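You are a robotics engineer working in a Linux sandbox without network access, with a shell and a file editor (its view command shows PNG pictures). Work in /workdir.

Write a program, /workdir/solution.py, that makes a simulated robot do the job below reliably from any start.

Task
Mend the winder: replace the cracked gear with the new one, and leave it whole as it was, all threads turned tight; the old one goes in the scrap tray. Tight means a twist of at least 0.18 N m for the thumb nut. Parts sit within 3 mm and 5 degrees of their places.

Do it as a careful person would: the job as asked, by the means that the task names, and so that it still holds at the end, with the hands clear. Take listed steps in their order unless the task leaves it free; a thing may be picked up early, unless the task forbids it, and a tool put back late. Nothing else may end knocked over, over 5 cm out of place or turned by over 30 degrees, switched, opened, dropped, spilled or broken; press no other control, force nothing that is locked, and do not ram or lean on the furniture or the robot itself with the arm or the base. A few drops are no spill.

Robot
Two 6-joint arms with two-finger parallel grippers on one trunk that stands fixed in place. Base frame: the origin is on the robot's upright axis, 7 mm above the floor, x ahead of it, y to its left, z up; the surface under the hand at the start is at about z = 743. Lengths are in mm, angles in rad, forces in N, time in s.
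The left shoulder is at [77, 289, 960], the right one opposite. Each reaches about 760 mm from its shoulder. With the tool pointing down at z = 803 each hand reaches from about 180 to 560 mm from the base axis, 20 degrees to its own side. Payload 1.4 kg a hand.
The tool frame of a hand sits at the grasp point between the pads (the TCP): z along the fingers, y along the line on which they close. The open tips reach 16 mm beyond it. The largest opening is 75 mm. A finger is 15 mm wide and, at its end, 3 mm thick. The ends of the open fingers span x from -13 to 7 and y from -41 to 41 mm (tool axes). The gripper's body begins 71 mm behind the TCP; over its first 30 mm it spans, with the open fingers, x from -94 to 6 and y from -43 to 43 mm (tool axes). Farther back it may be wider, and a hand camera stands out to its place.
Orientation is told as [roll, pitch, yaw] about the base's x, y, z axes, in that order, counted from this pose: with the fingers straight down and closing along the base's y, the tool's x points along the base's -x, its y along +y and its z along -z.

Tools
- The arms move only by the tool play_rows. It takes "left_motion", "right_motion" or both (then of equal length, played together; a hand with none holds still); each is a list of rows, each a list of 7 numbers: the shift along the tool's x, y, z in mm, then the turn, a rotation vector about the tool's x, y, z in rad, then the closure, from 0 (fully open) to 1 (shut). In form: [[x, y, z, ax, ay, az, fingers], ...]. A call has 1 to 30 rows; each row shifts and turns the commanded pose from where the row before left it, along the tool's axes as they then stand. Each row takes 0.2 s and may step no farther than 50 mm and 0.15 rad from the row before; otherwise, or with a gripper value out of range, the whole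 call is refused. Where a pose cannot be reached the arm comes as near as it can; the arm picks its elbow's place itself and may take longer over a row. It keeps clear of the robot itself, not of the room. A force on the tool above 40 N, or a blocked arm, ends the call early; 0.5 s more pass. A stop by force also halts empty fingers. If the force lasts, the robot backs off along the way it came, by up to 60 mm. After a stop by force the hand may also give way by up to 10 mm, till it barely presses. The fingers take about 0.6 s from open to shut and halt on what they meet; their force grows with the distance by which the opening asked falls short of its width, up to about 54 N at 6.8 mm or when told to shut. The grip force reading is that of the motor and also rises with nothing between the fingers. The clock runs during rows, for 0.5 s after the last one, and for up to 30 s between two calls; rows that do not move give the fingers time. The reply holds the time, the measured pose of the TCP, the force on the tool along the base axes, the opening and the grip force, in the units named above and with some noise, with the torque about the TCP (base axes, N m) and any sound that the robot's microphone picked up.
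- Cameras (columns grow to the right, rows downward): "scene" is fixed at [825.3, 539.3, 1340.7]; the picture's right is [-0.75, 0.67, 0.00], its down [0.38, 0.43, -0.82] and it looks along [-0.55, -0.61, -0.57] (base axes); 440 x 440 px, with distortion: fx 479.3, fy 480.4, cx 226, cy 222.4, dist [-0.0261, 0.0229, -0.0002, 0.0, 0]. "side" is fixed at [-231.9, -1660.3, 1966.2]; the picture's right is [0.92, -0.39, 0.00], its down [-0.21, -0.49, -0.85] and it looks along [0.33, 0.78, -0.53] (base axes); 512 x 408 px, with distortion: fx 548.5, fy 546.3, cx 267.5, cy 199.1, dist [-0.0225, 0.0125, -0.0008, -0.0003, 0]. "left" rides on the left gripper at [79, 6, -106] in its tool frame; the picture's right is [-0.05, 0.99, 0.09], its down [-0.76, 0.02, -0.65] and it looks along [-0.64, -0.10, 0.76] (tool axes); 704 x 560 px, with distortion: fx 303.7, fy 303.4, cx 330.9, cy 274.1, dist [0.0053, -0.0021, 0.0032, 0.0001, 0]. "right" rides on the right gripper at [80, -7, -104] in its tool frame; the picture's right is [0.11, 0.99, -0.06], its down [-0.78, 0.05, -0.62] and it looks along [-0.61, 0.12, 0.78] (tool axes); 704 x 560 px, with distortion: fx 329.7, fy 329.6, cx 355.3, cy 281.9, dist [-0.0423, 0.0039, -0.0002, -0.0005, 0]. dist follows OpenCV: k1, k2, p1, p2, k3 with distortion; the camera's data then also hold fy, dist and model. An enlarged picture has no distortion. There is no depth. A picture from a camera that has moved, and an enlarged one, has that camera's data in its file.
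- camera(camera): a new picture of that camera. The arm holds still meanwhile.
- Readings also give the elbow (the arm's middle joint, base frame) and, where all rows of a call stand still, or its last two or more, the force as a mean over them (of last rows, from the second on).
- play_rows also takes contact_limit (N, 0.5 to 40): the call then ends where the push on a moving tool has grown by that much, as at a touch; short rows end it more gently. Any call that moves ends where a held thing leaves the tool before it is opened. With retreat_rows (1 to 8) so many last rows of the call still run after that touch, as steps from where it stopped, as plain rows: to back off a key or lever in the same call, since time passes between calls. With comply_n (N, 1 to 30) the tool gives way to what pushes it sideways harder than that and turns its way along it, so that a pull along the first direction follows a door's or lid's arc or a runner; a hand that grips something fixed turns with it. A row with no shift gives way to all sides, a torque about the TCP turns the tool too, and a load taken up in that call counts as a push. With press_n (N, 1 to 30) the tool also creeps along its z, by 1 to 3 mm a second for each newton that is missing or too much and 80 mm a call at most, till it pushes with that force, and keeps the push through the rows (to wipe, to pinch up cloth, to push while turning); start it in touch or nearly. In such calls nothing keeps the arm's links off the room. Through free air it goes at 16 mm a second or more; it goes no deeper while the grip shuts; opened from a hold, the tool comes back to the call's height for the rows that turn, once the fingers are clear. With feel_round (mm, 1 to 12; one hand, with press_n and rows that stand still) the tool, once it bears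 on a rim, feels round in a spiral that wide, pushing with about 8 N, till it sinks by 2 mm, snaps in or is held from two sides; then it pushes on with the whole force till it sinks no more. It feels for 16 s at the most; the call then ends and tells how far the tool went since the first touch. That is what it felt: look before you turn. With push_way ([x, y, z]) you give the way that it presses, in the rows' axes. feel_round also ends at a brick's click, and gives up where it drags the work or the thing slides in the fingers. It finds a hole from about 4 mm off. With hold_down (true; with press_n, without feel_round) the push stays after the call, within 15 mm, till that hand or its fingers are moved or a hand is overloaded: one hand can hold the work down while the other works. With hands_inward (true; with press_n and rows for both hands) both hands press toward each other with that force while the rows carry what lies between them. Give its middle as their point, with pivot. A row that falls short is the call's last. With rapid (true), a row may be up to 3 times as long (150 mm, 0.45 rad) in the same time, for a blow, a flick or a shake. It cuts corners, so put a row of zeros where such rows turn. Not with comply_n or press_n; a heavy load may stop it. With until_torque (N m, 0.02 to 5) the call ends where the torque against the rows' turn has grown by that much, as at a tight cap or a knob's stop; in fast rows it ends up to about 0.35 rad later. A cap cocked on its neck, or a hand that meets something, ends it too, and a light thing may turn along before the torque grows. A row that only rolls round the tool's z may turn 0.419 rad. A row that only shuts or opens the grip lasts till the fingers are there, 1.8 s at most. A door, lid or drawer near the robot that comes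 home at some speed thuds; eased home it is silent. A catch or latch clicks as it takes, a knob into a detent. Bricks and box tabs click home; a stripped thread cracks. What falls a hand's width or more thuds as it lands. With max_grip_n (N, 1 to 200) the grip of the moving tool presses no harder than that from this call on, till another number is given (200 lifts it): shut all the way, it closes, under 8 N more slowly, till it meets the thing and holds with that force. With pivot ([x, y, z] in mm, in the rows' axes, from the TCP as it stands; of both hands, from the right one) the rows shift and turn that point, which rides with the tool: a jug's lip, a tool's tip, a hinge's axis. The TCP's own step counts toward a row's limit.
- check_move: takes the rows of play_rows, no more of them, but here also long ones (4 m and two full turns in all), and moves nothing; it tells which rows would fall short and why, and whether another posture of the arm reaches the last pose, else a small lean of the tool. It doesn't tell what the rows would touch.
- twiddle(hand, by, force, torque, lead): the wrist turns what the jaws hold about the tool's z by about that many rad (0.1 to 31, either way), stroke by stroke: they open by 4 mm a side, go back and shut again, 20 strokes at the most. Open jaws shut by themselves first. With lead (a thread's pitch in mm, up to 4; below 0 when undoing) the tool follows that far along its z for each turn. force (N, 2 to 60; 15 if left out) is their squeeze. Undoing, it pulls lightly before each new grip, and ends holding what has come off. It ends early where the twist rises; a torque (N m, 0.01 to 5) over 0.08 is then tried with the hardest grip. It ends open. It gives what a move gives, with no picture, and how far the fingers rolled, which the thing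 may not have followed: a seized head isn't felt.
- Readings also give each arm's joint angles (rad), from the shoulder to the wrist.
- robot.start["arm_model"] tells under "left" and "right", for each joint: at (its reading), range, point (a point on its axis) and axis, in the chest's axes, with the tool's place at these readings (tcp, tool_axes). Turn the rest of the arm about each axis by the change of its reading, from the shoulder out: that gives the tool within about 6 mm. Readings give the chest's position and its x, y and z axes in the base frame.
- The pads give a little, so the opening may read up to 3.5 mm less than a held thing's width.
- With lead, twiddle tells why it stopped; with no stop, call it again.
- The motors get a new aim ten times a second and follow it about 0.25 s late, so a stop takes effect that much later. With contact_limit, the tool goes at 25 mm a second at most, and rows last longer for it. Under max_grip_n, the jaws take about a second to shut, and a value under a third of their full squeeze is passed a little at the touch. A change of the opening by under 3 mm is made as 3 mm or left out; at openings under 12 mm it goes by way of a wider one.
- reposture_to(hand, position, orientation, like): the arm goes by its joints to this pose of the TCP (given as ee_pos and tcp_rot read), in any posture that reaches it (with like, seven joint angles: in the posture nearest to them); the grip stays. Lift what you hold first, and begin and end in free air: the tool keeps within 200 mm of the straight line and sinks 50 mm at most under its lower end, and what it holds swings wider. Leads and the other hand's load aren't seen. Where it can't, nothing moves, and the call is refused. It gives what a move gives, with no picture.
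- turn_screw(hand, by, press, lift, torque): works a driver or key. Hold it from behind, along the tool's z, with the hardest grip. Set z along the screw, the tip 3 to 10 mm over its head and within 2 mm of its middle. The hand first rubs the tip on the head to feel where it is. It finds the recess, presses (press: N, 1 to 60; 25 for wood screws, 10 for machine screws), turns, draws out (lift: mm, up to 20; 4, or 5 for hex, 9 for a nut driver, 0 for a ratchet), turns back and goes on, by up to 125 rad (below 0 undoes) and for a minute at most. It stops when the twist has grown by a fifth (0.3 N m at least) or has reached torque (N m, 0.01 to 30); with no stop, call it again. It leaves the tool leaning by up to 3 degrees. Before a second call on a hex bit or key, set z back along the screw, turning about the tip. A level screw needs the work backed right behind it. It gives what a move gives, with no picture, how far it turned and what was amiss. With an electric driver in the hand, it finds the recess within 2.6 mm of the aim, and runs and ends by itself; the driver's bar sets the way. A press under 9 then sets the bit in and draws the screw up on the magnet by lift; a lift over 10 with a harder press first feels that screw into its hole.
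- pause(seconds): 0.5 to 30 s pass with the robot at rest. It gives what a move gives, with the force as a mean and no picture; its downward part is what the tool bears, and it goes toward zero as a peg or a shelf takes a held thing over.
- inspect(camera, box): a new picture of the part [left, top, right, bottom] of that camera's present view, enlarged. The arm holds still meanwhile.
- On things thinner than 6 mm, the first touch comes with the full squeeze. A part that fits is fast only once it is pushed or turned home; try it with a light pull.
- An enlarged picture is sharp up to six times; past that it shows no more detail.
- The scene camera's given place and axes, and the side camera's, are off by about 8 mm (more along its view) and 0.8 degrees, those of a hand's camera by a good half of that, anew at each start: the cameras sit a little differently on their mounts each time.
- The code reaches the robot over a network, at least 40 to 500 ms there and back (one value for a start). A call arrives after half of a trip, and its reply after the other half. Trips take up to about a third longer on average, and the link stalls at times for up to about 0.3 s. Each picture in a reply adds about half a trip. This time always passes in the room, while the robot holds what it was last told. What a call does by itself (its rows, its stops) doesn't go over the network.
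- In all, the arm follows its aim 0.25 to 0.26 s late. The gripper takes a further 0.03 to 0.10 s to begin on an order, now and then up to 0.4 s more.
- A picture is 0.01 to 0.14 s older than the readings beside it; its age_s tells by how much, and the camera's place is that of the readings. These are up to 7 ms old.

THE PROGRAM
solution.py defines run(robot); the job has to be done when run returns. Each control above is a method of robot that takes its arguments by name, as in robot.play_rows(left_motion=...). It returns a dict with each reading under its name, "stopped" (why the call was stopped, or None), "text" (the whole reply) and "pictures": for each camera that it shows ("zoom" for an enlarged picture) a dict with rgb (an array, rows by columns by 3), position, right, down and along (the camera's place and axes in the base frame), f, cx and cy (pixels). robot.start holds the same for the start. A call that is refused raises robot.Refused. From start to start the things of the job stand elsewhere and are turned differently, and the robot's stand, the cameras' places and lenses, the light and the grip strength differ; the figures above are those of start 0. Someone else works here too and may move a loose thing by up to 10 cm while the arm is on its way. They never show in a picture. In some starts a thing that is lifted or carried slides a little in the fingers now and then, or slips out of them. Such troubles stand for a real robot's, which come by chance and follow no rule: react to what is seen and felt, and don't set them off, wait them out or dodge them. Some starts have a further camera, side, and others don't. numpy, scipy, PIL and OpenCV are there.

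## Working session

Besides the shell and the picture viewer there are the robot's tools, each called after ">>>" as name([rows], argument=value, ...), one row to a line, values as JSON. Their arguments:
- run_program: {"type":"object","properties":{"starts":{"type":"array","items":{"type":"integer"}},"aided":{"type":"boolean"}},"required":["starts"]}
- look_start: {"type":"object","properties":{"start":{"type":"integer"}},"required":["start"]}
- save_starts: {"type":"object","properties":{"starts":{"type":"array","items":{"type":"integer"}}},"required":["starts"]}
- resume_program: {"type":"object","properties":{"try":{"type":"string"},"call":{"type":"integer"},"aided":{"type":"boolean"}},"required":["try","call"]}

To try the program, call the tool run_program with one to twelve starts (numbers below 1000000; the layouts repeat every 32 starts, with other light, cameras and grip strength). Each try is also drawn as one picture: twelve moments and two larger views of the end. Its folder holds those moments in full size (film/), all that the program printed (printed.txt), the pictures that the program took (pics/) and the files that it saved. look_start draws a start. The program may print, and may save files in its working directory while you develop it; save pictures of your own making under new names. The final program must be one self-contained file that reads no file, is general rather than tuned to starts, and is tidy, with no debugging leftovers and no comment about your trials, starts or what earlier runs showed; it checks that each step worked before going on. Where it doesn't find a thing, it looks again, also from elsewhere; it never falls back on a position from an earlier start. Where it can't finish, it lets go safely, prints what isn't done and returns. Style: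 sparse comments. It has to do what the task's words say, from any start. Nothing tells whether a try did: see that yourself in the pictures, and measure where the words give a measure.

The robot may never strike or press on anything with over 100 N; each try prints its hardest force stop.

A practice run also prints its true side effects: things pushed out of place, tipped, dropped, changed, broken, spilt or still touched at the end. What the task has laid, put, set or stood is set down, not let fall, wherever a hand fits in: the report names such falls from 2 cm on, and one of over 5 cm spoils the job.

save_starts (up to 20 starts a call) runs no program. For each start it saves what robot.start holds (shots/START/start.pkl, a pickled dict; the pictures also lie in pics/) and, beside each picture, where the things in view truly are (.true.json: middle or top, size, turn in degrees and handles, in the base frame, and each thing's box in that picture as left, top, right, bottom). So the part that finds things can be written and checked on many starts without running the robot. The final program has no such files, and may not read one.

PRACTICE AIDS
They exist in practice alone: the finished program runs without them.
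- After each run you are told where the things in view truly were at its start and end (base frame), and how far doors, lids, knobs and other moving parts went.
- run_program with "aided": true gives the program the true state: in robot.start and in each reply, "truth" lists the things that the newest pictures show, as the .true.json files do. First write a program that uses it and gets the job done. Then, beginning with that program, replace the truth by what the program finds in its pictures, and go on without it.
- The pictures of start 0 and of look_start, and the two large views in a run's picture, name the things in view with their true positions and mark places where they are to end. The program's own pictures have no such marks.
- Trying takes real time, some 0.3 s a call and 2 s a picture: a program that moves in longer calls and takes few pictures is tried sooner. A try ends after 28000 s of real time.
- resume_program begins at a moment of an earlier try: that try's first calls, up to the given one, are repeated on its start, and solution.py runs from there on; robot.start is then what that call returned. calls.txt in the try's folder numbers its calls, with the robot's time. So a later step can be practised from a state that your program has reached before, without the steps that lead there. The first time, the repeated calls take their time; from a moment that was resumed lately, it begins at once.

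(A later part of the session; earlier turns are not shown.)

```bash
cd /workdir && cat src/hand.py src/plan.py
```

```text
FRICTION = np.array([6, 24, 19, 18, 20, 13]) * 1e-3
STIFFNESS = np.array([80, 80, 80, 10, 10, 5]) * 1e3
PLAY = np.array([4, 2, 2, 3, 3, 2]) * 1e-3
TRUNK = 158
BULK = np.array([(x, side * y, z) for x, y, z in ((104, 28, -88), (104, 28, -135), (8, 72, -56), (8, 72, -130),
                                                  (-96, 72, -56), (-96, 72, -130), (-10, 35, -240)) for side in (1, -1)])


def clearance(T):
    """How far a hand at this pose is ahead of the robot's body."""
    return apply(T, BULK)[:, 0].min() - TRUNK


class Trouble(Exception):
    """The job can't go on."""


class Mishap(Trouble):
    """A step has to be begun anew, after a search for the thing that was lost in it."""

    def __init__(self, text, lost=None):
        super().__init__(text)
        if lost:
            lost.lost = True


class Hand:
    """An arm that learns its own friction and, from pictures, how far its readings are off."""

    def __init__(self, robot, side):
        self.robot, self.side, self.reply = robot, side, robot.start
        self.chain = Chain(robot.start, side)
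        self.aim, self.adrift = read_pose(robot.start, side), False
        self.q = self.chain.solve(self.aim)
        self.lens = View(robot.start["pictures"][side])
        self.mount = self.told_mount = inv(self.aim) @ self.lens.pose
        self.closure, self.held, self.grip, self.balked = 0.0, None, None, []
        self.friction, self.bias = FRICTION.copy(), np.zeros(6)
        # Joint offsets, sag of the three bends, place of the arm's foot, and play that changes on the way.
        self.errors = np.zeros(21)
        self.cov = np.diag(np.r_[[0.04] * 6, [0.02] * 3, 20, 20, 12, 0.006, 0.006, 0.05, PLAY] ** 2)

    def reading(self, name):
        return np.array(self.reply[f"{self.side}_{name}"])

    def model(self, q, errors):
        frames = self.chain.frames(q)
        weight = apply(frames[-1], self.chain.wrist)
        levers = np.array([(weight - T[:3, 3]) @ frames[0][:3, 0] for T in frames[1:4]]) / 400
        bent = q + errors[:6] + errors[15:] + np.r_[0, errors[6:9] * levers, 0, 0]
        return nudge(self.chain.forward(bent), errors[9:15], self.chain.foot)

    @property
    def pose(self):
        return self.model(self.q, self.errors)

    @property
    def camera(self):
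        return self.pose @ self.mount

    def joints(self, goal, rounds=4):
        q = self.chain.solve(goal)
        for _ in range(rounds):
            q = self.chain.solve(goal @ inv(self.model(q, self.errors)) @ self.chain.forward(q))
        return q

    def slopes(self, arm):
        now = self.pose @ arm
        return np.array([gap(self.model(self.q, self.errors + d) @ arm, now) for d in 1e-4 * np.eye(21)]).T / 1e-4

    def doubt(self, point):
        J = self.slopes(inv(self.pose) @ pose(p=point))
        return np.sqrt(np.diag(J @ self.cov @ J.T))

    def calibrate(self, seen, point, spread):
        arm, prior = inv(seen) @ pose(p=point), self.errors
        self.cov[15:, 15:] += np.diag(PLAY ** 2 / 4)
        for _ in range(2):
            J = self.slopes(arm)
            gain = self.cov @ J.T @ np.linalg.inv(J @ self.cov @ J.T + np.diag(spread ** 2))
            self.errors = prior + gain @ (gap(seen @ arm, self.pose @ arm) + J @ (self.errors - prior))
        self.cov -= gain @ J @ self.cov

    def loosen(self, point, shift, turn):
        """Allows for the winder having crept about this point."""
        x, y, _ = self.chain.foot - point
        ways = np.zeros((3, 21))
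        ways[:, [9, 10, 14]] = [[shift, 0, 0], [0, shift, 0], [-y * turn, x * turn, turn]]
        self.cov += ways.T @ ways

    def moved_to(self, reading):
        q = self.chain.solve(reading)
        self.friction[1] *= self.chain.load(q) / self.chain.load(self.q)
        kept = np.exp(-np.sum((q - self.q) ** 2) / 0.15)
        fade = np.r_[np.ones(15), np.full(6, kept)]
        self.q, self.errors, self.cov = q, self.errors * fade, self.cov * np.outer(fade, fade)
        self.cov[15:, 15:] += np.diag(PLAY ** 2 * (1 - kept ** 2))
        if self.held:
            self.held.pose = self.pose @ self.grip

    def call(self, control, **arguments):
        self.reply = getattr(self.robot, control)(**arguments)
        self.moved_to(read_pose(self.reply, self.side))

    def picture(self, point=None, radius=None):
        if point is None:
            view = View(self.robot.camera(camera=self.side)["pictures"][self.side])
        else:
            p, size = apply(inv(self.camera), point), self.lens.size
            scale = self.lens.f / max(p[2], 30)
            half = size / 2 * np.clip(2 * radius * scale / size[1], 1 / 6, 1)
            middle = np.clip(p[:2] * scale + self.lens.c, half, size - half)
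            box = [int(v) for v in (*(middle - half), *(middle + half))]
            view = View(self.robot.inspect(camera=self.side, box=box)["pictures"]["zoom"])
        self.moved_to(view.pose @ inv(self.told_mount))
        return view

    def play(self, qs, **options):
        """Commands these joint angles, a row each. Tells whether all of them ran."""
        rows = []
        for q in qs:
            goal = self.chain.forward(np.clip(q, self.chain.low, self.chain.high))
            for T in line(self.aim, at(x=max(0, -clearance(goal))) @ goal, 48, 0.148):
                step = inv(self.aim) @ T
                shift, turn = step[:3, 3].round(1), rotvec(step).round(4)
                self.aim = self.aim @ pose(rot(turn), shift)
                rows.append([float(v) for v in (*shift, *turn, self.closure)])
        for k in range(0, len(rows), 30):
            self.call("play_rows", **{self.side + "_motion": rows[k:k + 30]}, **options)
            stopped = self.reply["stopped"] or "out of reach" in self.reply["text"]
            if stopped:
                self.aim, self.adrift = read_pose(self.reply, self.side), True
            if self.held and self.reading("width") < self.held.jaws.width - 9:
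                thing, self.held = self.held, None
                thing.askew = True
                raise Mishap(f"the {thing.name} slipped from the fingers", thing)
            if stopped:
                return False
        return True

    def regain_aim(self):
        """After a stop the commanded pose is known only roughly; a move to a stated pose fixes it."""
        self.aim, self.adrift = read_pose(self.reply, self.side), False
        self.call("reposture_to", hand=self.side, position=self.reading("ee_pos").tolist(),
                  orientation=self.reading("tcp_rot").tolist(), like=self.reading("joint angles").tolist())

    def lead(self, way, pull=0.0):
        """How far the command has to lead the joints for them to move that way, pulling up with this force."""
        pull += self.held.weight if self.held else 0
        return self.bias + way * self.friction + self.chain.jacobian(self.q)[2] * pull / STIFFNESS

    def feel_friction(self):
        middle, down, lags = self.q, np.array([1, 1, 1, -1, 1, 1]), []
        for way in (down, -down) * 2:
            path = np.linspace(self.q + way * self.friction, middle + way * (self.friction + 0.035), 9)
            self.play([*path, path[-1]])
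            lags.append(path[-1] - self.q)
        self.bias = np.mean(lags, 0)
        self.friction = np.mean(np.abs(lags - self.bias), 0)
        self.relax()

    def relax(self):
        return self.play([self.q + self.bias])

    def learn(self, start, q, way):
        """Corrects the friction's figures by what the joints missed on their way through free air."""
        short = np.clip(q - self.q, -0.015, 0.015) * (np.abs(way) == 1) * (way * (q - start) > 0)
        log("LEARN", self.side, q, way, (1e3 * (q - start)).round(), (1e3 * (q - self.q)).round(), (1e3 * (self.bias + way * self.friction)).round())
        self.bias = self.bias + 0.35 * short
        self.friction = np.clip(self.friction + 0.35 * way * short, 0.3 * FRICTION, 2.5 * FRICTION)

    def arrive(self, rows, q, way, learn=False, **options):
        """Plays the rows, then eases off."""
        start = self.q
        done = self.play(rows + [rows[-1]] * 2 + [q + self.lead(0)] * 2, **options)
        if done and learn:
            self.learn(start, q, way)
        return done

    def follow(self, poses, pull=0.0, **options):
        """Moves through the poses, each joint's command leading by what its friction holds it back."""
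        qs = np.array([self.q] + [self.joints(T) for T in poses])
        k = np.arange(len(poses))
        ways = np.clip((qs[np.minimum(k + 2, len(poses))] - qs[np.maximum(k - 1, 0)]) / 0.006, -1, 1)
        return self.arrive(list(qs[1:] + self.lead(ways, pull)), qs[-1], ways[-1], **options)

    def glide(self, goal, pace=5.0, **how):
        return self.follow(line(self.pose, goal, pace), **how)

    def settle(self, goal, rise, beyond=0.0, push=0.0, learn=False):
        """Comes down on the goal from above, each joint from a known side; then goes on beyond it, or pushes."""
        start, q, top = self.q, self.joints(goal), self.joints(at(z=rise) @ goal)
        way = np.where(q - self.joints(at(z=8) @ goal) < -0.002, -1, 1)
        rows = [start + (top - start) * k + self.lead(np.clip((top - start) / 0.006, -1, 1)) for k in (0.5, 1)]
        top -= way * np.maximum(0, 0.014 - way * (q - top))
        if not self.play(rows + [top + self.lead(-way)] * 2):
            return False
        if learn:
            self.learn(start, top, -way)
        qs = [top, *[self.joints(at(z=z) @ goal) for z in np.linspace(rise, -beyond, int((rise + beyond) / 4) + 2)]]
        rows = list(qs + self.lead(way)) + [qs[-1] + self.lead(way, -f) for f in np.arange(push, 0, -1.5)[::-1]]
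        return self.arrive(rows, qs[-1], way, learn)

    def feel_round(self, aim, radius, push):
        """Circles about the aim under a light push, so that a part that bears on a rim finds its hole."""
        k = np.linspace(0, 1, 49)[1:, None]
        spiral = radius * np.minimum(k / 0.8, (1 - k) / 0.2) * np.tile(circle(1, n=8), (6, 1))
        self.follow([at(x, y) @ aim for x, y in spiral], pull=-push)

    def open(self, width):
        self.closure = float(np.clip(1 - width / 75, 0, 1))
        self.play([self.q + self.bias] * 3)

    def shut(self, force):
        self.closure = 1.0
        self.play([self.q + self.bias] * 7, max_grip_n=force)
        return float(self.reading("width"))


SIGHT_LINES = np.concatenate([np.linspace((80, 0, -105), (20, y, -20), 30) for y in (-12, 0, 12)])
Plan = namedtuple("Plan", "cost hand grasp jaws goal")
Stroke = namedtuple("Stroke", "hand grasp low high")


def grasp_on(handle, yaw, lean):
    G = tool((0, 0, 0), yaw, lean)
    pad, tips = apply(G, (-min(8 * abs(lean), 2.5), 0, 11)), apply(G, [(-7.2, 0, 16), (5.1, 0, 16)])
    return at(handle.x - pad[0], handle.y - pad[1], handle.z - tips[:, 2].min()) @ G


def edge_grasps(bar, spare):
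    """Grasps on a bar that has rolled: by its sides, by two opposite edges, or by its faces."""
    for k, handle in enumerate(bar.handles):
        for roll in (*np.arange(-3, 4) / 4, np.pi / 2, -np.pi / 2):
            rise, width = bar.high[1] * abs(np.sin(roll)), (bar.high - bar.low)[1:] @ np.abs(rot([roll, 0, 0])[1, 1:])
            edges = Handle(0, 0, -max(3, 1 + rise) if abs(roll) < 1 else 8, width)
            for yaw in (0, np.pi):
                for lean in np.arange(-2, 4) * 0.25:
                    G = pose(rot([roll, 0, 0]), bar.centre + (handle.x, 0, 0)) @ grasp_on(edges, yaw, lean)
                    if (tilt := tilt_of(bar.pose @ G @ pose(DOWN))) < 0.9:
                        yield k / 2 + tilt ** 2 + np.sin(2 * roll) ** 2, G, edges.jaws(spare)


def grasps_on(thing, cramped):
    """All grasps, each with its cost and the jaws' widths. The awkward ones serve only to get out of a tight place."""
    spare = 12 if cramped else 24
    if thing.askew and not thing.neck:
        return edge_grasps(thing, spare)
    if thing.fallen:
        x, y, _ = thing.pose[:3, 2]
        grasps = [inv(thing.pose) @ tool(apply(thing.pose, thing.neck[:3]), np.arctan2(y, x) + flip, lean) @ at(z=-10)
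                  for flip in (0, np.pi) for lean in np.arange(-4, 6) * 0.15]
        return [(tilt_of(G @ pose(DOWN)) + 2 * abs(roll), nudge(G, np.r_[[0] * 5, roll], np.r_[thing.neck[:3]]), thing.neck.jaws(spare))
                for G in grasps for roll in (0, -0.35, 0.35)[:1 + 2 * cramped]]
    yaws = np.arange(24) * np.pi / 12 if thing.neck else (0, np.pi)
    leans = [*np.arange(-5, 6) * 0.15, 0.82, 0.88] if cramped else np.arange(-1, 6) * 0.15
    return [(k + 2 * (lean - 0.25) ** 2, grasp_on(handle, yaw, lean), handle.jaws(spare))
            for k, handle in enumerate(thing.handles if cramped else thing.handles[:1 if thing.neck else 3])
            for yaw in yaws for lean in leans]


def room_for(opening):
    return np.r_[hand_points(opening), SIGHT_LINES]


def strain(hand, T, rise, least=0.08):
    """How awkward a tool pose is for the arm; infinite if it can't rise that far from there."""
    cost = 0.0
    for z in (rise, 0):
        q = hand.joints(at(z=z) @ T, 1)
        room = hand.chain.room(q)
        if room < least:
            return np.inf
        cost += 0.015 / room + 0.06 * q[5] ** 2 + 0.15 * q[4] ** 2
    ahead = clearance(hand.chain.forward(q))
    return cost + 2 / ahead + sum(alike(T, B) for B in hand.balked) if ahead > 80 * least else np.inf


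def alike(A, B):
    return np.linalg.norm(gap(A, B) / ([28] * 3 + [0.29] * 3)) < 1


def varied(plans, count=5):
    """The first few plans for each hand whose grasps differ."""
    kept = []
    for plan in plans:
        grasps = [p.grasp for p in kept if p.hand is plan.hand]
        if len(grasps) < count and not any(alike(plan.grasp, G) for G in grasps):
            kept.append(plan)
    return kept


class Planner(Sight):
    """Chooses hands, grasps, places and ways."""

    def __init__(self, robot):
        super().__init__(robot)
        self.overviews, self.sheets, self.top, self.bare = [], [], None, None

    def options(self, thing, T, choices=None, cramped=False):
        """The ways to hold the thing at this pose, the easiest first."""
        if choices is None:
            own = Terrain([thing], -np.inf, 2)
            choices = [Plan(cost, hand, G, jaws, T) for cost, G, jaws in grasps_on(thing, cramped)
                       if own.depth(apply(thing.pose @ G, hand_points(jaws.opening))) < 0 for hand in self.hands]
        held = bool(self.holder(thing))
        others = Terrain(self.known(thing), self.table, 2 if cramped else 6)
        rise = 20 if cramped else max(thing.high[2] - thing.handles[0].z, thing.depth) + 15
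        sunk = max(3 * thing.askew, self.table - thing.bottom(T)) + 3 * held
        found = []
        for cost, hand, grasp, jaws, _ in choices:
            cost += strain(hand, T @ grasp, rise, 0.04 if held or cramped else 0.08)
            if cost < np.inf and others.depth(apply(T @ grasp, room_for(jaws.opening))) < 1 + sunk:
                found.append(Plan(cost, hand, grasp, jaws, T))
        return sorted(found, key=lambda p: p.cost)

    def holds(self, thing, cramped=False):
        hand = self.holder(thing)
        return [Plan(0, hand, inv(hand.grip), thing.jaws, thing.pose)] if hand else self.options(thing, thing.pose, None, cramped)

    def direct(self, thing, goals, choices, cramped=False):
        return min((p for goal in goals for p in self.options(thing, goal, choices, cramped)), key=lambda p: p.cost, default=None)

    def next_leg(self, thing, goals):
        """A plan to one of the goals, or else to a place on the table from which there is one; and which of the two."""
        stops = self.spots(thing, (thing.pose[:3, 3] + goals[0][:3, 3]) / 2)
        for cramped, stops in zip((False, True), tee(stops)):
            if plan := self.direct(thing, goals, self.holds(thing, cramped), cramped):
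                return plan, True
            for stop in stops:
                if self.direct(thing, goals, self.options(thing, stop.goal, None, cramped), cramped):
                    return stop, False
        return None, False

    def tray_spots(self):
        """Poses for a gear in the tray: in its middle, or toward the arm where the tray stands far off."""
        way = min((apply(inv(self.tray.pose), hand.chain.foot)[:2] for hand in self.hands), key=np.linalg.norm)
        x, y = np.clip(unit(way) * max(0, np.linalg.norm(way) - 600), (-27, -13), (27, 13))
        return [self.tray.pose @ at(x, y, TRAY_FLOOR, k * np.pi / 4) for k in range(8)]

    def seats(self, thing):
        """The poses in which the thing fits the winder as its gears now stand."""
        wheel, gear = (yaw_of(inv(self.base.pose) @ t.pose) * t.seated for t in (self.wheel, self.new))
        spin = {self.new: wrap(-wheel * 40 / 14, np.pi / 7), self.crank: wrap(wheel, np.pi / 2), self.cone: wrap(gear, np.pi / 2)}
        turns = np.arange(0, 2 * np.pi - 0.01, thing.period or np.pi / 3)
        return [self.base.pose @ thing.seat @ at(yaw=turn + spin.get(thing, 0)) for turn in turns]

    def span(self, hand, grasp, terrain):
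        """The widest turn that the hand can make on the thumb nut with this grasp."""
        seat, turns, P = self.base.pose @ self.nut.seat, np.arange(-16, 17) * 0.1, hand_points(46)
        x, y, _ = -apply(inv(seat), hand.chain.foot)
        grasp = at(yaw=np.arctan2(y, x) - yaw_of(grasp @ pose(DOWN))) @ grasp
        poses = [seat @ at(yaw=turn) @ grasp for turn in turns]
        free = [strain(hand, T, 38) < np.inf and terrain.depth(apply(T, P)) < 0 for T in poses]
        runs = list(accumulate(free, lambda run, ok: (run + 1) * ok))
        last = int(np.argmax(runs))
        return Stroke(hand, grasp, turns[last] - 0.1 * (runs[last] - 1), turns[last])

    def stroke(self):
        terrain = Terrain(self.known(self.nut), self.table, 4)
        held = [(hand, inv(hand.grip)) for hand in self.hands if hand.held is self.nut]
        grasps = held or [(hand, grasp_on(self.nut.handles[0], 0, 0.1 * k)) for hand in self.hands for k in range(7)]
        best = max((self.span(*g, terrain) for g in grasps), key=lambda s: s.high - s.low - 1.2 * tilt_of(s.grasp @ pose(DOWN)))
        if best.high - best.low < (0 if held else 0.3):
            raise Trouble("no hand can turn the thumb nut")
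        return best

    def reserved(self, thing):
        """Points that the hands and the bridge will need once this thing is out of the way."""
        with self.without(thing, *[t for t in self.parts if t.seated]):
            _, grasp, low, high = self.stroke()
            tools = [self.base.pose @ self.nut.seat @ at(yaw=turn) @ grasp for turn in np.arange(low, high, 0.2)]
            for other in self.parts:
                holds = [] if other is thing else self.holds(other) or self.holds(other, True)
                plan = self.direct(other, self.seats(other), holds)
                tools += [plan.goal @ plan.grasp, other.pose @ plan.grasp] if plan else [p.goal @ p.grasp for p in holds[:1]]
        P = [apply(T, room_for(60)) for T in tools]
        if self.bridge.seated and self.old.seated and thing is not self.bridge:
            with self.without(thing, *[t for t in self.parts if t.seated]):
                for plan in islice(self.spots(self.bridge), 1):
                    P += [apply(plan.goal @ plan.grasp, hand_points(60)), apply(plan.goal, self.bridge.points)]
        return np.concatenate(P)

    def spots(self, thing, near=None, stance=np.eye(4)):
        """Plans to put the thing on the table in this stance, the better ones first."""
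        stance = at(z=-thing.bottom(stance)) @ stance
        for cramped, margin in ((False, 6), (True, 6), (True, 2)):
            choices = varied(p for p in self.holds(thing, cramped)
                             if apply(stance @ p.grasp, hand_points(p.jaws.opening))[:, 2].min() > -4)
            terrain = Terrain(self.known(thing), self.table - 4, 2 * margin - 1)
            for batch in self.rank_spots(thing, choices, near, stance, margin) if choices else ():
                plans = [p._replace(cost=p.cost + strain(p.hand, p.goal @ p.grasp, 60)) for p in batch
                         if terrain.depth(apply(p.goal @ p.grasp, room_for(p.jaws.opening))) < 0]
                yield from sorted([p for p in plans if p.cost < np.inf], key=lambda p: p.cost)[:1]

    def rank_spots(self, thing, choices, near, stance, margin):
        """Batches of rough plans for places where the thing fits, ever sparser as they get worse."""
        bare = self.bare & (Terrain(self.known(thing), self.table, 0).grid < self.table + 1)
        needed, spare = self.reserved(thing), np.ones_like(bare)
        spare[tuple(Terrain.cells(needed[needed[:, 2] < self.table + thing.high[2] + 10]).T[::-1])] = False
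        bare, spare, inland = (2 * cv2.distanceTransform(m.astype(np.uint8), cv2.DIST_L2, 3).clip(0, 500)
                               for m in (bare, spare, self.top))
        places = apply(self.base.pose, [(x, y, 0) for x in range(-400, 401, 12) for y in range(-220, 130, 6)])
        remote = np.linalg.norm((places - (thing.middle if near is None else near))[:, :2], axis=1) / 500
        remote += np.maximum(TRUNK + 165 - places[:, 0], 90 - inland[tuple(Terrain.cells(places).T[::-1])]).clip(0) / 200
        stances, costs = [at(yaw=yaw_of(self.base.pose) + k * np.pi / 24) @ stance for k in range(48)], []
        for T in stances:
            u, v = np.moveaxis(Terrain.cells(places[:, None, :2] + thinned(apply(T, thing.points)[:, :2], 8)), 2, 0)
            room, clear = bare[v, u].min(1), spare[v, u].min(1)
            swing = abs(yaw_of(T @ inv(thing.pose))) * thing.large
            cost = remote + swing / 4 + 7 / (room + 2) + 5 / (clear + 3) + 2 * (clear < 13)
            for own, hand, grasp, *_ in choices:
                x, y, _ = (places + apply(T @ grasp, hand.chain.wrist) - hand.chain.foot).T
                spin, far = wrap(yaw_of(T @ grasp @ pose(DOWN)) - np.arctan2(y, x)), np.hypot(x, y)
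                # A part that stays lying has to lie across the arm, where the wrist can tip it.
                across = (tilt_of(T) <= thing.steady) | (np.abs(x * T[0, 2] + y * T[1, 2]) < 0.2 * far)
                fits = across & (room > margin) & (np.abs(spin) < 2.3) & (places[:, 0] + clearance(T @ grasp) > -25)
                costs.append(np.where(fits, cost + own + 0.06 * spin ** 2 + (far / 500 - 0.66) ** 2, np.inf))
        costs = np.reshape(costs, (len(stances), len(choices), len(places)))
        order = np.argsort(costs, None)[:np.isfinite(costs).sum()]
        ranks = np.unique(np.geomspace(100, 100 + costs.size, 4000).astype(int)) - 100
        for batch in np.array_split(order[ranks[ranks < len(order)]], 20):
            yield [choices[j]._replace(cost=costs[i, j, k], goal=at(*places[k]) @ stances[i])
                   for i, j, k in zip(*np.unravel_index(batch, costs.shape))]

    def travel(self, hand, goal, high=False):
        """Takes the hand and its load over all that is in the way, to just above the goal."""
        terrain = Terrain(self.known(hand.held), self.table + (90 if high and not hand.held else 10), 16)
        P = np.r_[hand_points(round(float(hand.reading("width")))), hand_points(round(75 * (1 - hand.closure))), hand_points(0)]
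        if hand.held:
            P = np.r_[P, apply(hand.grip, hand.held.points)]

        def lifted(T):
            for _ in range(20):
                T = at(x=max(0, -clearance(hand.chain.forward(hand.joints(T, 1))))) @ T
                T = at(z=max(0, terrain.depth(apply(T, P)) + 12)) @ T
                q = hand.joints(T, 2)
                if hand.chain.room(q) > 0.04:
                    return T
                T = nudge(T, np.r_[0, 0, 0, rot([0, 0, q[0]]) @ (0, -0.05, 0)])
            raise Trouble(f"the {hand.side} arm can't reach far enough")

        start, end = lifted(hand.pose), lifted(goal)
        if gap(start, hand.pose)[2] > 10 or hand.adrift:
            hand.glide(start, 8, learn=not hand.adrift)
        if hand.adrift:
            hand.regain_aim()
        a, b = hand.joints(start), hand.joints(end)
        if np.abs(b - a).max() < 0.01:
            return
        n = int(np.max(np.abs(b - a) / (0.055, 0.06, 0.08, 0.1, 0.1, 0.11))) + 2
        across = [hand.model(q, hand.errors) for q in np.linspace(a, b, n + 1)]
        tops = maximum_filter1d([T[2, 3] + terrain.depth(apply(T, P)) + 17 for T in across], 3)
        across = [lifted(at(z=max(0, z - T[2, 3])) @ T) for z, T in zip(tops, across)]
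        if not hand.follow(line(hand.pose, across[0], 12) + across + line(across[-1], end, 12)):
            hand.balked.append(goal)
            raise Mishap(f"the {hand.side} arm was stopped on its way")

    def rest(self, hand):
        side = np.sign(hand.chain.foot[1])
        goal = tool((255, 380 * side, self.table + 200), 0.35 * side, 0.1)
        if np.linalg.norm(gap(goal, hand.pose)[:3]) > 40:
            self.travel(hand, goal, True)

    def use(self, hand):
        for other in self.hands:
            if other is not hand:
                self.rest(other)
```

```bash
cd /workdir && cat src/things.py src/geo.py src/shapes.py src/dev.py exp/full.py lib.py
```

```text
Jaws = namedtuple("Jaws", "width opening")


class Handle(namedtuple("Handle", "x y z width")):
    def jaws(self, spare=24):
        return Jaws(self.width, self.width + spare)


class Thing:
    """A thing on the bench. Seat: its place on the winder; period: the turn after which it looks the same.
    Askew: it may lie anyhow, on anything; fallen: it is off its foot."""

    def __init__(self, name, shape, seat=None, period=2 * np.pi):
        self.name, self.shape, self.seat, self.period = name, shape, seat, period
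        self.pose, self.seated = None, seat is not None
        self.lost = self.askew = self.fallen = False
        self.low, self.high = np.min([s.low for s in shape], 0), np.max([s.high for s in shape], 0)
        self.centre, self.radius = (self.low + self.high) / 2, np.linalg.norm(self.high - self.low) / 2
        self.points, self.large = surface(shape, 6), self.radius > 70

    @property
    def middle(self):
        return apply(self.pose, self.centre)

    def bottom(self, T):
        return apply(T, self.points)[:, 2].min()


class Part(Thing):
    """Depth: how far it is lifted to come free. Upright, it is held with the fingertips at its first handle,
    or at another in a tight place; fallen, by its neck. From a tilt under steady it rights itself."""

    def __init__(self, name, shape, seat, period, depth, weight, handles, neck=None, steady=0.4):
        super().__init__(name, shape, seat, period)
        self.depth, self.weight, self.steady = depth, weight, steady
        self.handles, self.neck = [Handle(*h) for h in handles], neck and Handle(*neck)
        self.jaws = self.handles[0].jaws()


def surface(shape, spacing):
    """Points along all edges of a shape."""
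    ends = np.concatenate([s.edges[:, :2] for s in shape])
    return thinned(np.concatenate([np.linspace(a, b, int(np.linalg.norm(b - a) / spacing) + 2) for a, b in ends]), spacing / 2)


def thinned(P, spacing):
    return P[np.unique(np.round(P / spacing), axis=0, return_index=True)[1]]


@lru_cache(None)
def hand_points(opening):
    body = [prism(rect(x, x + 26, -y, y), -130, -56) for x in range(-96, 0, 26) for y in (25, 50, 72)]
    camera = [prism(rect(8, 104, -y, y), -135, -88) for y in (10, 28)]
    wrist = [lathe((r, -135), x=-44) for r in (60, 105)]
    return np.r_[surface(finger_shape(opening)[:2], 3), surface(body + camera + wrist, 8)]


class Terrain:
    """Heights of the things on the table, each grown sideways by a margin."""

    def __init__(self, things, table, margin):
        self.grid = np.full((900, 500), table, np.float32)
        blocks = [apply(t.pose, s.edges[:, 0]) for t in things for s in t.shape if len(s.faces)]
        for P in sorted(blocks, key=lambda P: P[:, 2].max()):
            cv2.fillConvexPoly(self.grid, cv2.convexHull(self.cells(P)), float(P[:, 2].max()))
        size = 2 * round(margin / 2) + 1
        self.grid = cv2.dilate(self.grid, cv2.getStructuringElement(cv2.MORPH_ELLIPSE, (size, size)))

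    @staticmethod
    def cells(P):
        return np.clip(np.round((P[..., :2] + (0, 900)) / 2), 0, (499, 899)).astype(np.int32)

    @staticmethod
    def points(z):
        y, x = np.mgrid[-900:900:2, 0:1000:2]
        return np.dstack([x, y, np.full(x.shape, z)])

    def depth(self, P):
        """How far the points have to rise to be clear."""
        u, v = self.cells(P).T
        return float(np.max(self.grid[v, u] - P[:, 2]))
"""Mends the wool winder: takes it apart, scraps the cracked gear, fits the new one and builds it up again."""
from collections import namedtuple
from contextlib import contextmanager, suppress
from copy import copy
from functools import lru_cache
from itertools import accumulate, chain, islice, tee

import numpy as np
import cv2
from scipy.linalg import block_diag
from scipy.ndimage import maximum_filter1d
from scipy.spatial.transform import Rotation

DOWN = np.diag([-1.0, 1.0, -1.0])


def rot(v):
    return cv2.Rodrigues(np.asarray(v, float))[0]


def rotvec(R):
    return Rotation.from_matrix(R[:3, :3]).as_rotvec()


def pose(R=None, p=(0, 0, 0)):
    T = np.eye(4)
    if R is not None:
        T[:3, :3] = R
    T[:3, 3] = p
    return T


def at(x=0.0, y=0.0, z=0.0, yaw=0.0):
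    return pose(rot([0, 0, yaw]), (x, y, z))


def inv(T):
    return pose(T[:3, :3].T, -T[:3, :3].T @ T[:3, 3])


def apply(T, P):
    return np.asarray(P, float) @ T[:3, :3].T + T[:3, 3]


def yaw_of(T):
    return np.arctan2(T[1, 0] - T[0, 1], T[0, 0] + T[1, 1])


def tilt_of(T):
    return np.arccos(np.clip(T[2, 2], -1, 1))


def wrap(angle, period=2 * np.pi):
    return (angle + period / 2) % period - period / 2


def gap(A, B):
    """Shift and turn, in the outer axes, that take B to A."""
    return np.r_[A[:3, 3] - B[:3, 3], rotvec(A[:3, :3] @ B[:3, :3].T)]


def nudge(T, step, about=None):
    about = T[:3, 3] if about is None else about
    R = rot(step[3:])
    return pose(R, about - R @ about + step[:3]) @ T


def line(A, B, pace, turn=0.05):
    step = gap(B, A)
    n = int(max(np.linalg.norm(step[:3]) / pace, np.linalg.norm(step[3:]) / turn)) + 1
    return [nudge(A, step * k / n) for k in range(1, n + 1)]


def read_pose(reply, side):
    R = Rotation.from_euler("xyz", reply[side + "_tcp_rot"]).as_matrix() @ DOWN
    return pose(R, reply[side + "_ee_pos"])


def tool(p, yaw=0.0, lean=0.0, roll=0.0):
    """Tool pose at p; a positive lean points the fingers forward, away from the camera's side."""
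    return pose(rot([0, 0, yaw]) @ rot([roll, 0, 0]) @ rot([0, -lean, 0]) @ DOWN, p)


WHEEL_X, GEAR_X, STUD_X, PIN_X = -27.0, 55.0, -102.0, 104.0
TRAY_FLOOR = 4.0
SMALL_FLANK = [(17.2, 2.6), (21.0, 2.0), (23.7, 0.8)]


def drive_hub():
    return [lathe((10.5, 10), (10.5, 21.8)), Solid((square(6.9), 21.8), (square(6.9), 31.7), (square(5.95), 33)),
            lathe((4.25, 33))]


def base_shape():
    plate = Solid((rounded(120, 68, 15.5), 3), (rounded(120, 68, 15.5), 16), (rounded(118, 66, 13.5), 18))
    pillars = [lathe((8.5, 18), (8.5, 33), x=x) for x in (STUD_X, PIN_X)]
    washers = [lathe((8, 18), (8, 20), x=GEAR_X)]
    axles = [lathe((3.9, 20), (3.9, 50.5), (2.9, 52), x=x) for x in (WHEEL_X, GEAR_X)]
    pin = lathe((4.6, 33), (4.6, 41.5), (3.3, 44.6), x=PIN_X)
    stud = lathe((3.95, 33), (3.95, 47.5), (2.8, 49.7), x=STUD_X)
    guide = [lathe((1.4, 18), (1.4, 78), x=106, y=54), lathe((7, 78), (7, 91), x=106, y=54, drawn=False)]
    return [plate, *pillars, *washers, *axles, pin, stud, *guide]


def wheel_shape():
    return [prism(toothed(40, [(56.3, 2.65), (60.0, 2.08), (62.8, 0.9)]), 0, 10), *drive_hub()]


def gear_shape():
    return [prism(toothed(14, SMALL_FLANK, 0.5), 0, 10), *drive_hub()]


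def bridge_shape():
    holes = [lathe((r, 8), x=x) for x, r in ((WHEEL_X, 11.2), (GEAR_X, 11.2), (STUD_X, 4.6), (PIN_X, 5.3))]
    face = rect(-116, 116, -19, 19)
    # Its sides mirror what lies beside them, so only the top is looked for.
    return [Solid((face, 8)), *holes, prism(face, 0, 8, drawn=False), Solid((rect(-110, 110, 0, 0.1), 4), drawn=False)]


def cone_shape():
    slit = prism(rect(-16, 16, -0.8, 0.8), 87.8, 88.4, tone=-1, creased=False)
    return [lathe((28.1, 0), (28.1, 4)), lathe((22, 4), (17.6, 84), (16.1, 87.2)), slit]


def crank_shape():
    return [lathe((15, 0), (15, 12), (14, 13), tone=-1), prism(rect(-7, 7, -41.7, 29), 3.5, 11.7, tone=-1),
            lathe((12, 4), (12, 17), (9, 20), y=29, tone=-1), Solid((square(7.35), 13)),
            lathe((6, 12), (8, 19.7), (8, 36), (5.5, 40), y=-34)]


def nut_shape():
    return [lathe((9, 0), (9, 8.5), tone=-1), lathe((14, 8.5), (14, 18.5), (13.2, 20), tone=-1, creased=False),
            lathe((13.2, 20)), lathe((4.35, 20))]


def tray_shape():
    rim = prism(rounded(64.5, 49.5, 10), 27, 27.2, tone=-1, creased=False)
    rim.faces = rim.faces[:0]
    walls = [rect(-63, -61, -44, 44), rect(61, 63, -44, 44), rect(-59, 59, -48, -46), rect(-59, 59, 46, 48)]
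    return [rim, prism(rounded(62, 47, 9), 0, TRAY_FLOOR - 1, drawn=False), *[prism(w, 0, 26, drawn=False) for w in walls]]


def finger_shape(opening):
    levels = [(-61, -89, 3.7, 29.3), (-36, -55, 2.2, 17.7), (-11.6, -30.8, 0.75, 7.8), (16, -7.2, 0.1, 2.95)]
    fingers = [Solid(*[(rect(back, 5.1, *sorted(s * (opening / 2 + np.array([inner, outer])))), z)
                       for z, back, inner, outer in levels], tone=-1, creased=False) for s in (1, -1)]
    return [*fingers, prism(rect(-120, 8, -90, 90), -100, -54, drawn=False)]


def leaflet_shape():
    card = Solid((rect(-210, 210, 0, 0.1), 0), (rect(-210, 210, 135, 135.1), 265), tone=1)
    card.faces = card.faces[:0]
    return [card, *[prism(rect(-215, 215, y - 6, 193), 0, 1.95 * y, drawn=False) for y in range(3, 136, 6)]]


def winder_sketch():
    return [prism(rounded(120, 68, 15.5, 3), 3, 17), lathe((60, 29), (60, 30), x=WHEEL_X),
            prism(rect(-116, 116, -19, 19), 33, 41), lathe((22, 46), (17.5, 128), x=GEAR_X),
            lathe((13.2, 46), (13.2, 61), x=STUD_X)]


import pickle, time, os
np.set_printoptions(precision=2, suppress=True, linewidth=200)
DEG = np.array([1, 1, 1, 57.3, 57.3, 57.3])
LOG = open('log.txt', 'w')
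ST = dict(call=0, truth={}, t0=time.time())
def log(*a): print(' '.join(' '.join(map(str, (f"[{ST['call']}]", *a))).split()).replace('[ ', '['), file=LOG, flush=True)
def d6(D): return np.r_[D[:3, 3], np.degrees(rotvec(D))]
NAMES = {'winder': 'wool winder base', 'bridge': 'gear bridge', 'cone': 'winding cone'}
class Spy:
    def __init__(s, r):
        s.r = r; s.start = r.start; s.Refused = r.Refused; s.note(r.start)
    def note(s, rep):
        for t in rep.get('truth') or []:
            if 'centre' in t: ST['truth'][t['name']] = dict(t, call=ST['call'])
    def __getattr__(s, name):
        def f(**k):
            ST['call'] += 1
            rep = getattr(s.r, name)(**k); s.note(rep); ST['t'] = rep.get('t', ST.get('t'))
            for p in (rep.get('pictures') or {}).values(): ST['pic'] = p
            extra = [l for l in rep['text'].split('\n') if l and not l.startswith(('t:', 'left_', 'right_', 'chest', 'left joints allow', 'right joints allow'))]
            if any('left the tool' in l for l in extra): log('SLIP', ST['t'])
            if extra and name not in ('inspect', 'camera'): log('   TEXT', name, extra)
            return rep
        return f
def true_pose(name):
    t = ST['truth'][NAMES.get(name, name)]
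    return at(*t['centre'][:2], t['foot_top_z'][0], np.radians(t['yaw']))
def rel_str(job, thing, old=False):
    P = inv(job.base.pose) @ thing.pose
    s = f"{P[:3, 3].round(1)} y{np.degrees(yaw_of(P)):.1f} t{np.degrees(tilt_of(P)):.1f}"
    t = ST['truth'].get(NAMES.get(thing.name, thing.name))
    if t and (old or t['call'] == ST['call']) and 'wool winder base' in ST['truth']:
        Q = inv(true_pose('winder')) @ true_pose(thing.name) @ at(y=-97 * (thing.name == 'leaflet')) if thing is not job.base else true_pose('winder')
        s += f" TRUE {Q[:3, 3].round().astype(int)} y{np.degrees(yaw_of(Q)):.0f} t{t['tilt']}"
    return s
def pstr(T): return f"{T[:3, 3].round(1)} yaw {np.degrees(yaw_of(T)):.1f} tilt {np.degrees(tilt_of(T)):.1f}"
def snap(job, hand, tag=''):
    with open('snaps.pkl', 'ab') as f:
        pickle.dump(dict(call=ST['call'], tag=tag, side=hand.side, camera=hand.camera, mount=hand.mount, width=float(hand.reading('width')),
                         q=hand.q, errors=hand.errors, cov=hand.cov, held=hand.held and hand.held.name, grip=hand.grip,
                         poses={t.name: t.pose for t in job.known()}, seated=[t.name for t in job.known() if t.seated],
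                         flags={t.name: (t.lost, t.askew, t.fallen) for t in job.things}, truth={k: v for k, v in ST['truth'].items()}), f)
def wrap_method(cls, name, after):
    old = getattr(cls, name)
    def f(self, *a, **k):
        r = old(self, *a, **k); after(self, r, *a, **k); return r
    setattr(cls, name, f)
def _look(self, r, hand, thing, *a, **k):
    snap(self, hand, thing.name)
    log('LOOK', hand.side, thing.name, r, ST.pop('w', ''), ST.pop('m', ''), rel_str(self, thing))
wrap_method(Sight, 'look', _look)
def _mw(self, r, hand, view, point, doubt):
    c = hand.camera
    ST['w'] = f"W {r[0]:.2f} {(gap(c @ inv(r[1]) @ inv(c) @ pose(p=point), pose(p=point)) * DEG).round(1)}"
wrap_method(Sight, 'match_winder', _mw)
def _m(self, r, hand, view, thing, starts, *a, **k): ST['m'] = f"M {r[0]:.2f} {(gap(r[1], starts[0]) * DEG).round(1)}"
wrap_method(Sight, 'match', _m)
def _r(self, r, hand, thing, place): snap(self, hand, 'rec ' + thing.name); log('REC', thing.name, r, apply(inv(self.base.pose), place).round(), ST.pop('m', '')[:6], round(time.time() - ST['t0']))
wrap_method(Search, 'recognise', _r)
def checkpoint(job, tag):
    st = dict(call=ST['call'], truth=ST['truth'], extra={k: v for k, v in job.__dict__.items() if isinstance(v, (np.ndarray, float, int))},
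              hands=[{k: (v.name if k == 'held' and v else v) for k, v in h.__dict__.items() if k not in ('robot', 'reply', 'chain', 'lens')} for h in job.hands],
              chains=[h.chain.__dict__ for h in job.hands], lens=[dict(f=h.lens.f, cx=h.lens.c[0], cy=h.lens.c[1], right=[1, 0, 0], down=[0, 1, 0], along=[0, 0, 1], position=[0, 0, 0]) for h in job.hands],
              things={t.name: (t.pose, t.seated, t.lost, t.askew, t.fallen) for t in job.things})
    pickle.dump(st, open(f"ck_{ST['call']}.pkl", 'wb')); log('CHECKPOINT', tag, round(time.time() - ST['t0']), ST.get('t'))
def resume(robot):
    import base64, zlib
    st = pickle.loads(zlib.decompress(base64.b64decode(STATE))); ST['call'], ST['truth'] = st['call'], st['truth']
    def init(self, robot, side):
        i = side == 'right'; self.__dict__.update(st['hands'][i]); self.robot, self.reply = robot, robot.start
        self.chain = Chain.__new__(Chain); self.chain.__dict__.update(st['chains'][i]); self.lens = View(dict(st['lens'][i], rgb=np.zeros((560, 704, 3))))
    Hand.__init__ = init
    job = Job(Spy(robot)); job.__dict__.update(st['extra'])
    rep = job.robot.pause(seconds=0.5)
    for t in job.things:
        t.pose, t.seated, t.lost, t.askew, t.fallen = (*st['things'][t.name], False, False)[:5]
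        for h in job.hands:
            h.reply = rep
            if h.held == t.name: h.held = t
    return job
import traceback
def run(robot):
    job = resume(robot) if 'STATE' in globals() else Job(Spy(robot))
    try:
        for k, (name, *step) in enumerate(job.steps()):
            if k < getattr(job, 'done', 0): continue
            job.persist(*step); job.done = k + 1; checkpoint(job, name)
        log('ALL DONE')
    except Exception: log('FAILED', traceback.format_exc()[-500:])
import pickle,glob,time,sys,os
for _f in ['geo','kin','mesh','view','shapes','hand','things','sight','plan','search','job']:
    if os.path.exists(f'/workdir/src/{_f}.py'): exec(compile(open(f'/workdir/src/{_f}.py').read(),f'/workdir/src/{_f}.py','exec'))
from mont import mont
View.rgb=property(lambda s:s.__dict__.get('_rgb',s.smooth.clip(0,255).astype(np.uint8)),lambda s,v:s.__dict__.update(_rgb=v))
log=rel_str=lambda *a:None
DEG=np.array([1,1,1,57.3,57.3,57.3])
from truth import truth
np.set_printoptions(precision=2, suppress=True, linewidth=200)
def wframe(T):
    b=T['wool winder base']; return at(*b['centre'][:2],b['foot_top_z'][0],np.radians(b['yaw']))
def draw(v,items,others=(),k=1,count=1000):
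    im=cv2.resize(v.rgb[...,::-1],None,fx=k,fy=k,interpolation=cv2.INTER_CUBIC).copy()
    cols=[(0,255,0),(255,255,0),(255,0,255),(0,255,255),(255,128,0),(0,128,255)]
    for i,(sh,T) in enumerate(items):
        rows=v.outline(sh,T,[*others,*[o for j,o in enumerate(items) if j!=i]],count)
        for u in (v.project(apply(T,rows[:,:3]))+0.5)*k-0.5:
            cv2.circle(im,(int(round(u[0])),int(round(u[1]))),0 if k<2 else 1,cols[i%6],-1)
    return im
def d6(D): return np.r_[D[:3,3],np.degrees(rotvec(D))]
import json
from PIL import Image
def rundir(n,st=None):
    return sorted(glob.glob(f'/workdir/runs/{int(n):03d}_*' if st is None else f'/workdir/runs/{int(n):03d}_start{st}'))[0]
def snaps(d):
    out=[]
    with open(d+'/snaps.pkl','rb') as f:
        while True:
            try: out.append(pickle.load(f))
            except EOFError: return out
def loadpic(d,call):
    C=[int(l.split()[0]) for l in open(d+'/calls.txt') if l.split()[-1] in('inspect','camera')]
    F=sorted([f for f in glob.glob(d+'/pics/*.png') if not os.path.basename(f).startswith('000')],key=lambda f:int(os.path.basename(f).split('_')[0]))
    f=F[C.index(call)-len(C)];p=json.load(open(f[:-3]+'json'));p['rgb']=np.array(Image.open(f).convert('RGB'));return p
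class _R: pass
def bench(st=0,cls=None):
    r=_R();r.start=pickle.load(open(f'/workdir/shots/{st}/start.pkl','rb'));return (cls or Job)(r)
def restore(B,s):
    h=B.hands[s['side']=='right']
    for o in B.hands: o.held=None
    h.mount,h.q,h.errors,h.cov,h.grip=s['mount'],s['q'],s['errors'].copy(),s['cov'].copy(),s['grip'];h.reply={h.side+'_width':s['width']}
    for t in B.things:
        t.pose=s['poses'].get(t.name);t.seated=t.name in s['seated']
        t.lost,t.askew,t.fallen=s.get('flags',{}).get(t.name,(False,)*3)
        if t.name==s['held']: h.held=t
    return h
def overlay(d,s,B,k=1):
    v=View(loadpic(d,s['call']));eye=inv(s['camera'])
    items=[(t.shape,eye@s['poses'][t.name]) for t in B.things if t.name in s['poses'] and any(x.drawn for x in t.shape)]+[(finger_shape(s['width']),inv(s['mount']))]
    im=draw(v,items,k=k,count=250);cv2.putText(im,f"{s['call']} {s['tag']}",(5,20),0,.7,(0,255,255),2);return im
def from_ck(n,st,last=True):
    "bench restored from a run's last checkpoint and last snaps"
    d=rundir(n,st);B=bench(st%32);f=max(glob.glob(d+'/ck_*.pkl'),key=lambda f:int(f.split('_')[-1][:-4]));c=pickle.load(open(f,'rb'))
    B.__dict__.update(c['extra'])
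    for h,x,ch in zip(B.hands,c['hands'],c['chains']): h.__dict__.update(x);h.held=None;h.chain.__dict__.update(ch)
    for s in snaps(d):
        if last is True or s['call']<=last: restore(B,s)
    return B
def plan_map(B,extra=()):
    im=np.dstack([B.top*100+B.bare*100]*3).astype(np.uint8)
    for t in B.known():
        for u in Terrain.cells(apply(t.pose,t.points)): im[u[1],u[0]]=(0,0,255)
    for P in extra:
        for u in Terrain.cells(P): im[u[1],u[0]]=(0,255,0)
    for h in B.hands: cv2.circle(im,tuple(int(x) for x in Terrain.cells(h.chain.foot)),5,(255,0,0),-1)
    return np.ascontiguousarray(im[100:800,0:450].transpose(1,0,2)[::-1,::-1])
```

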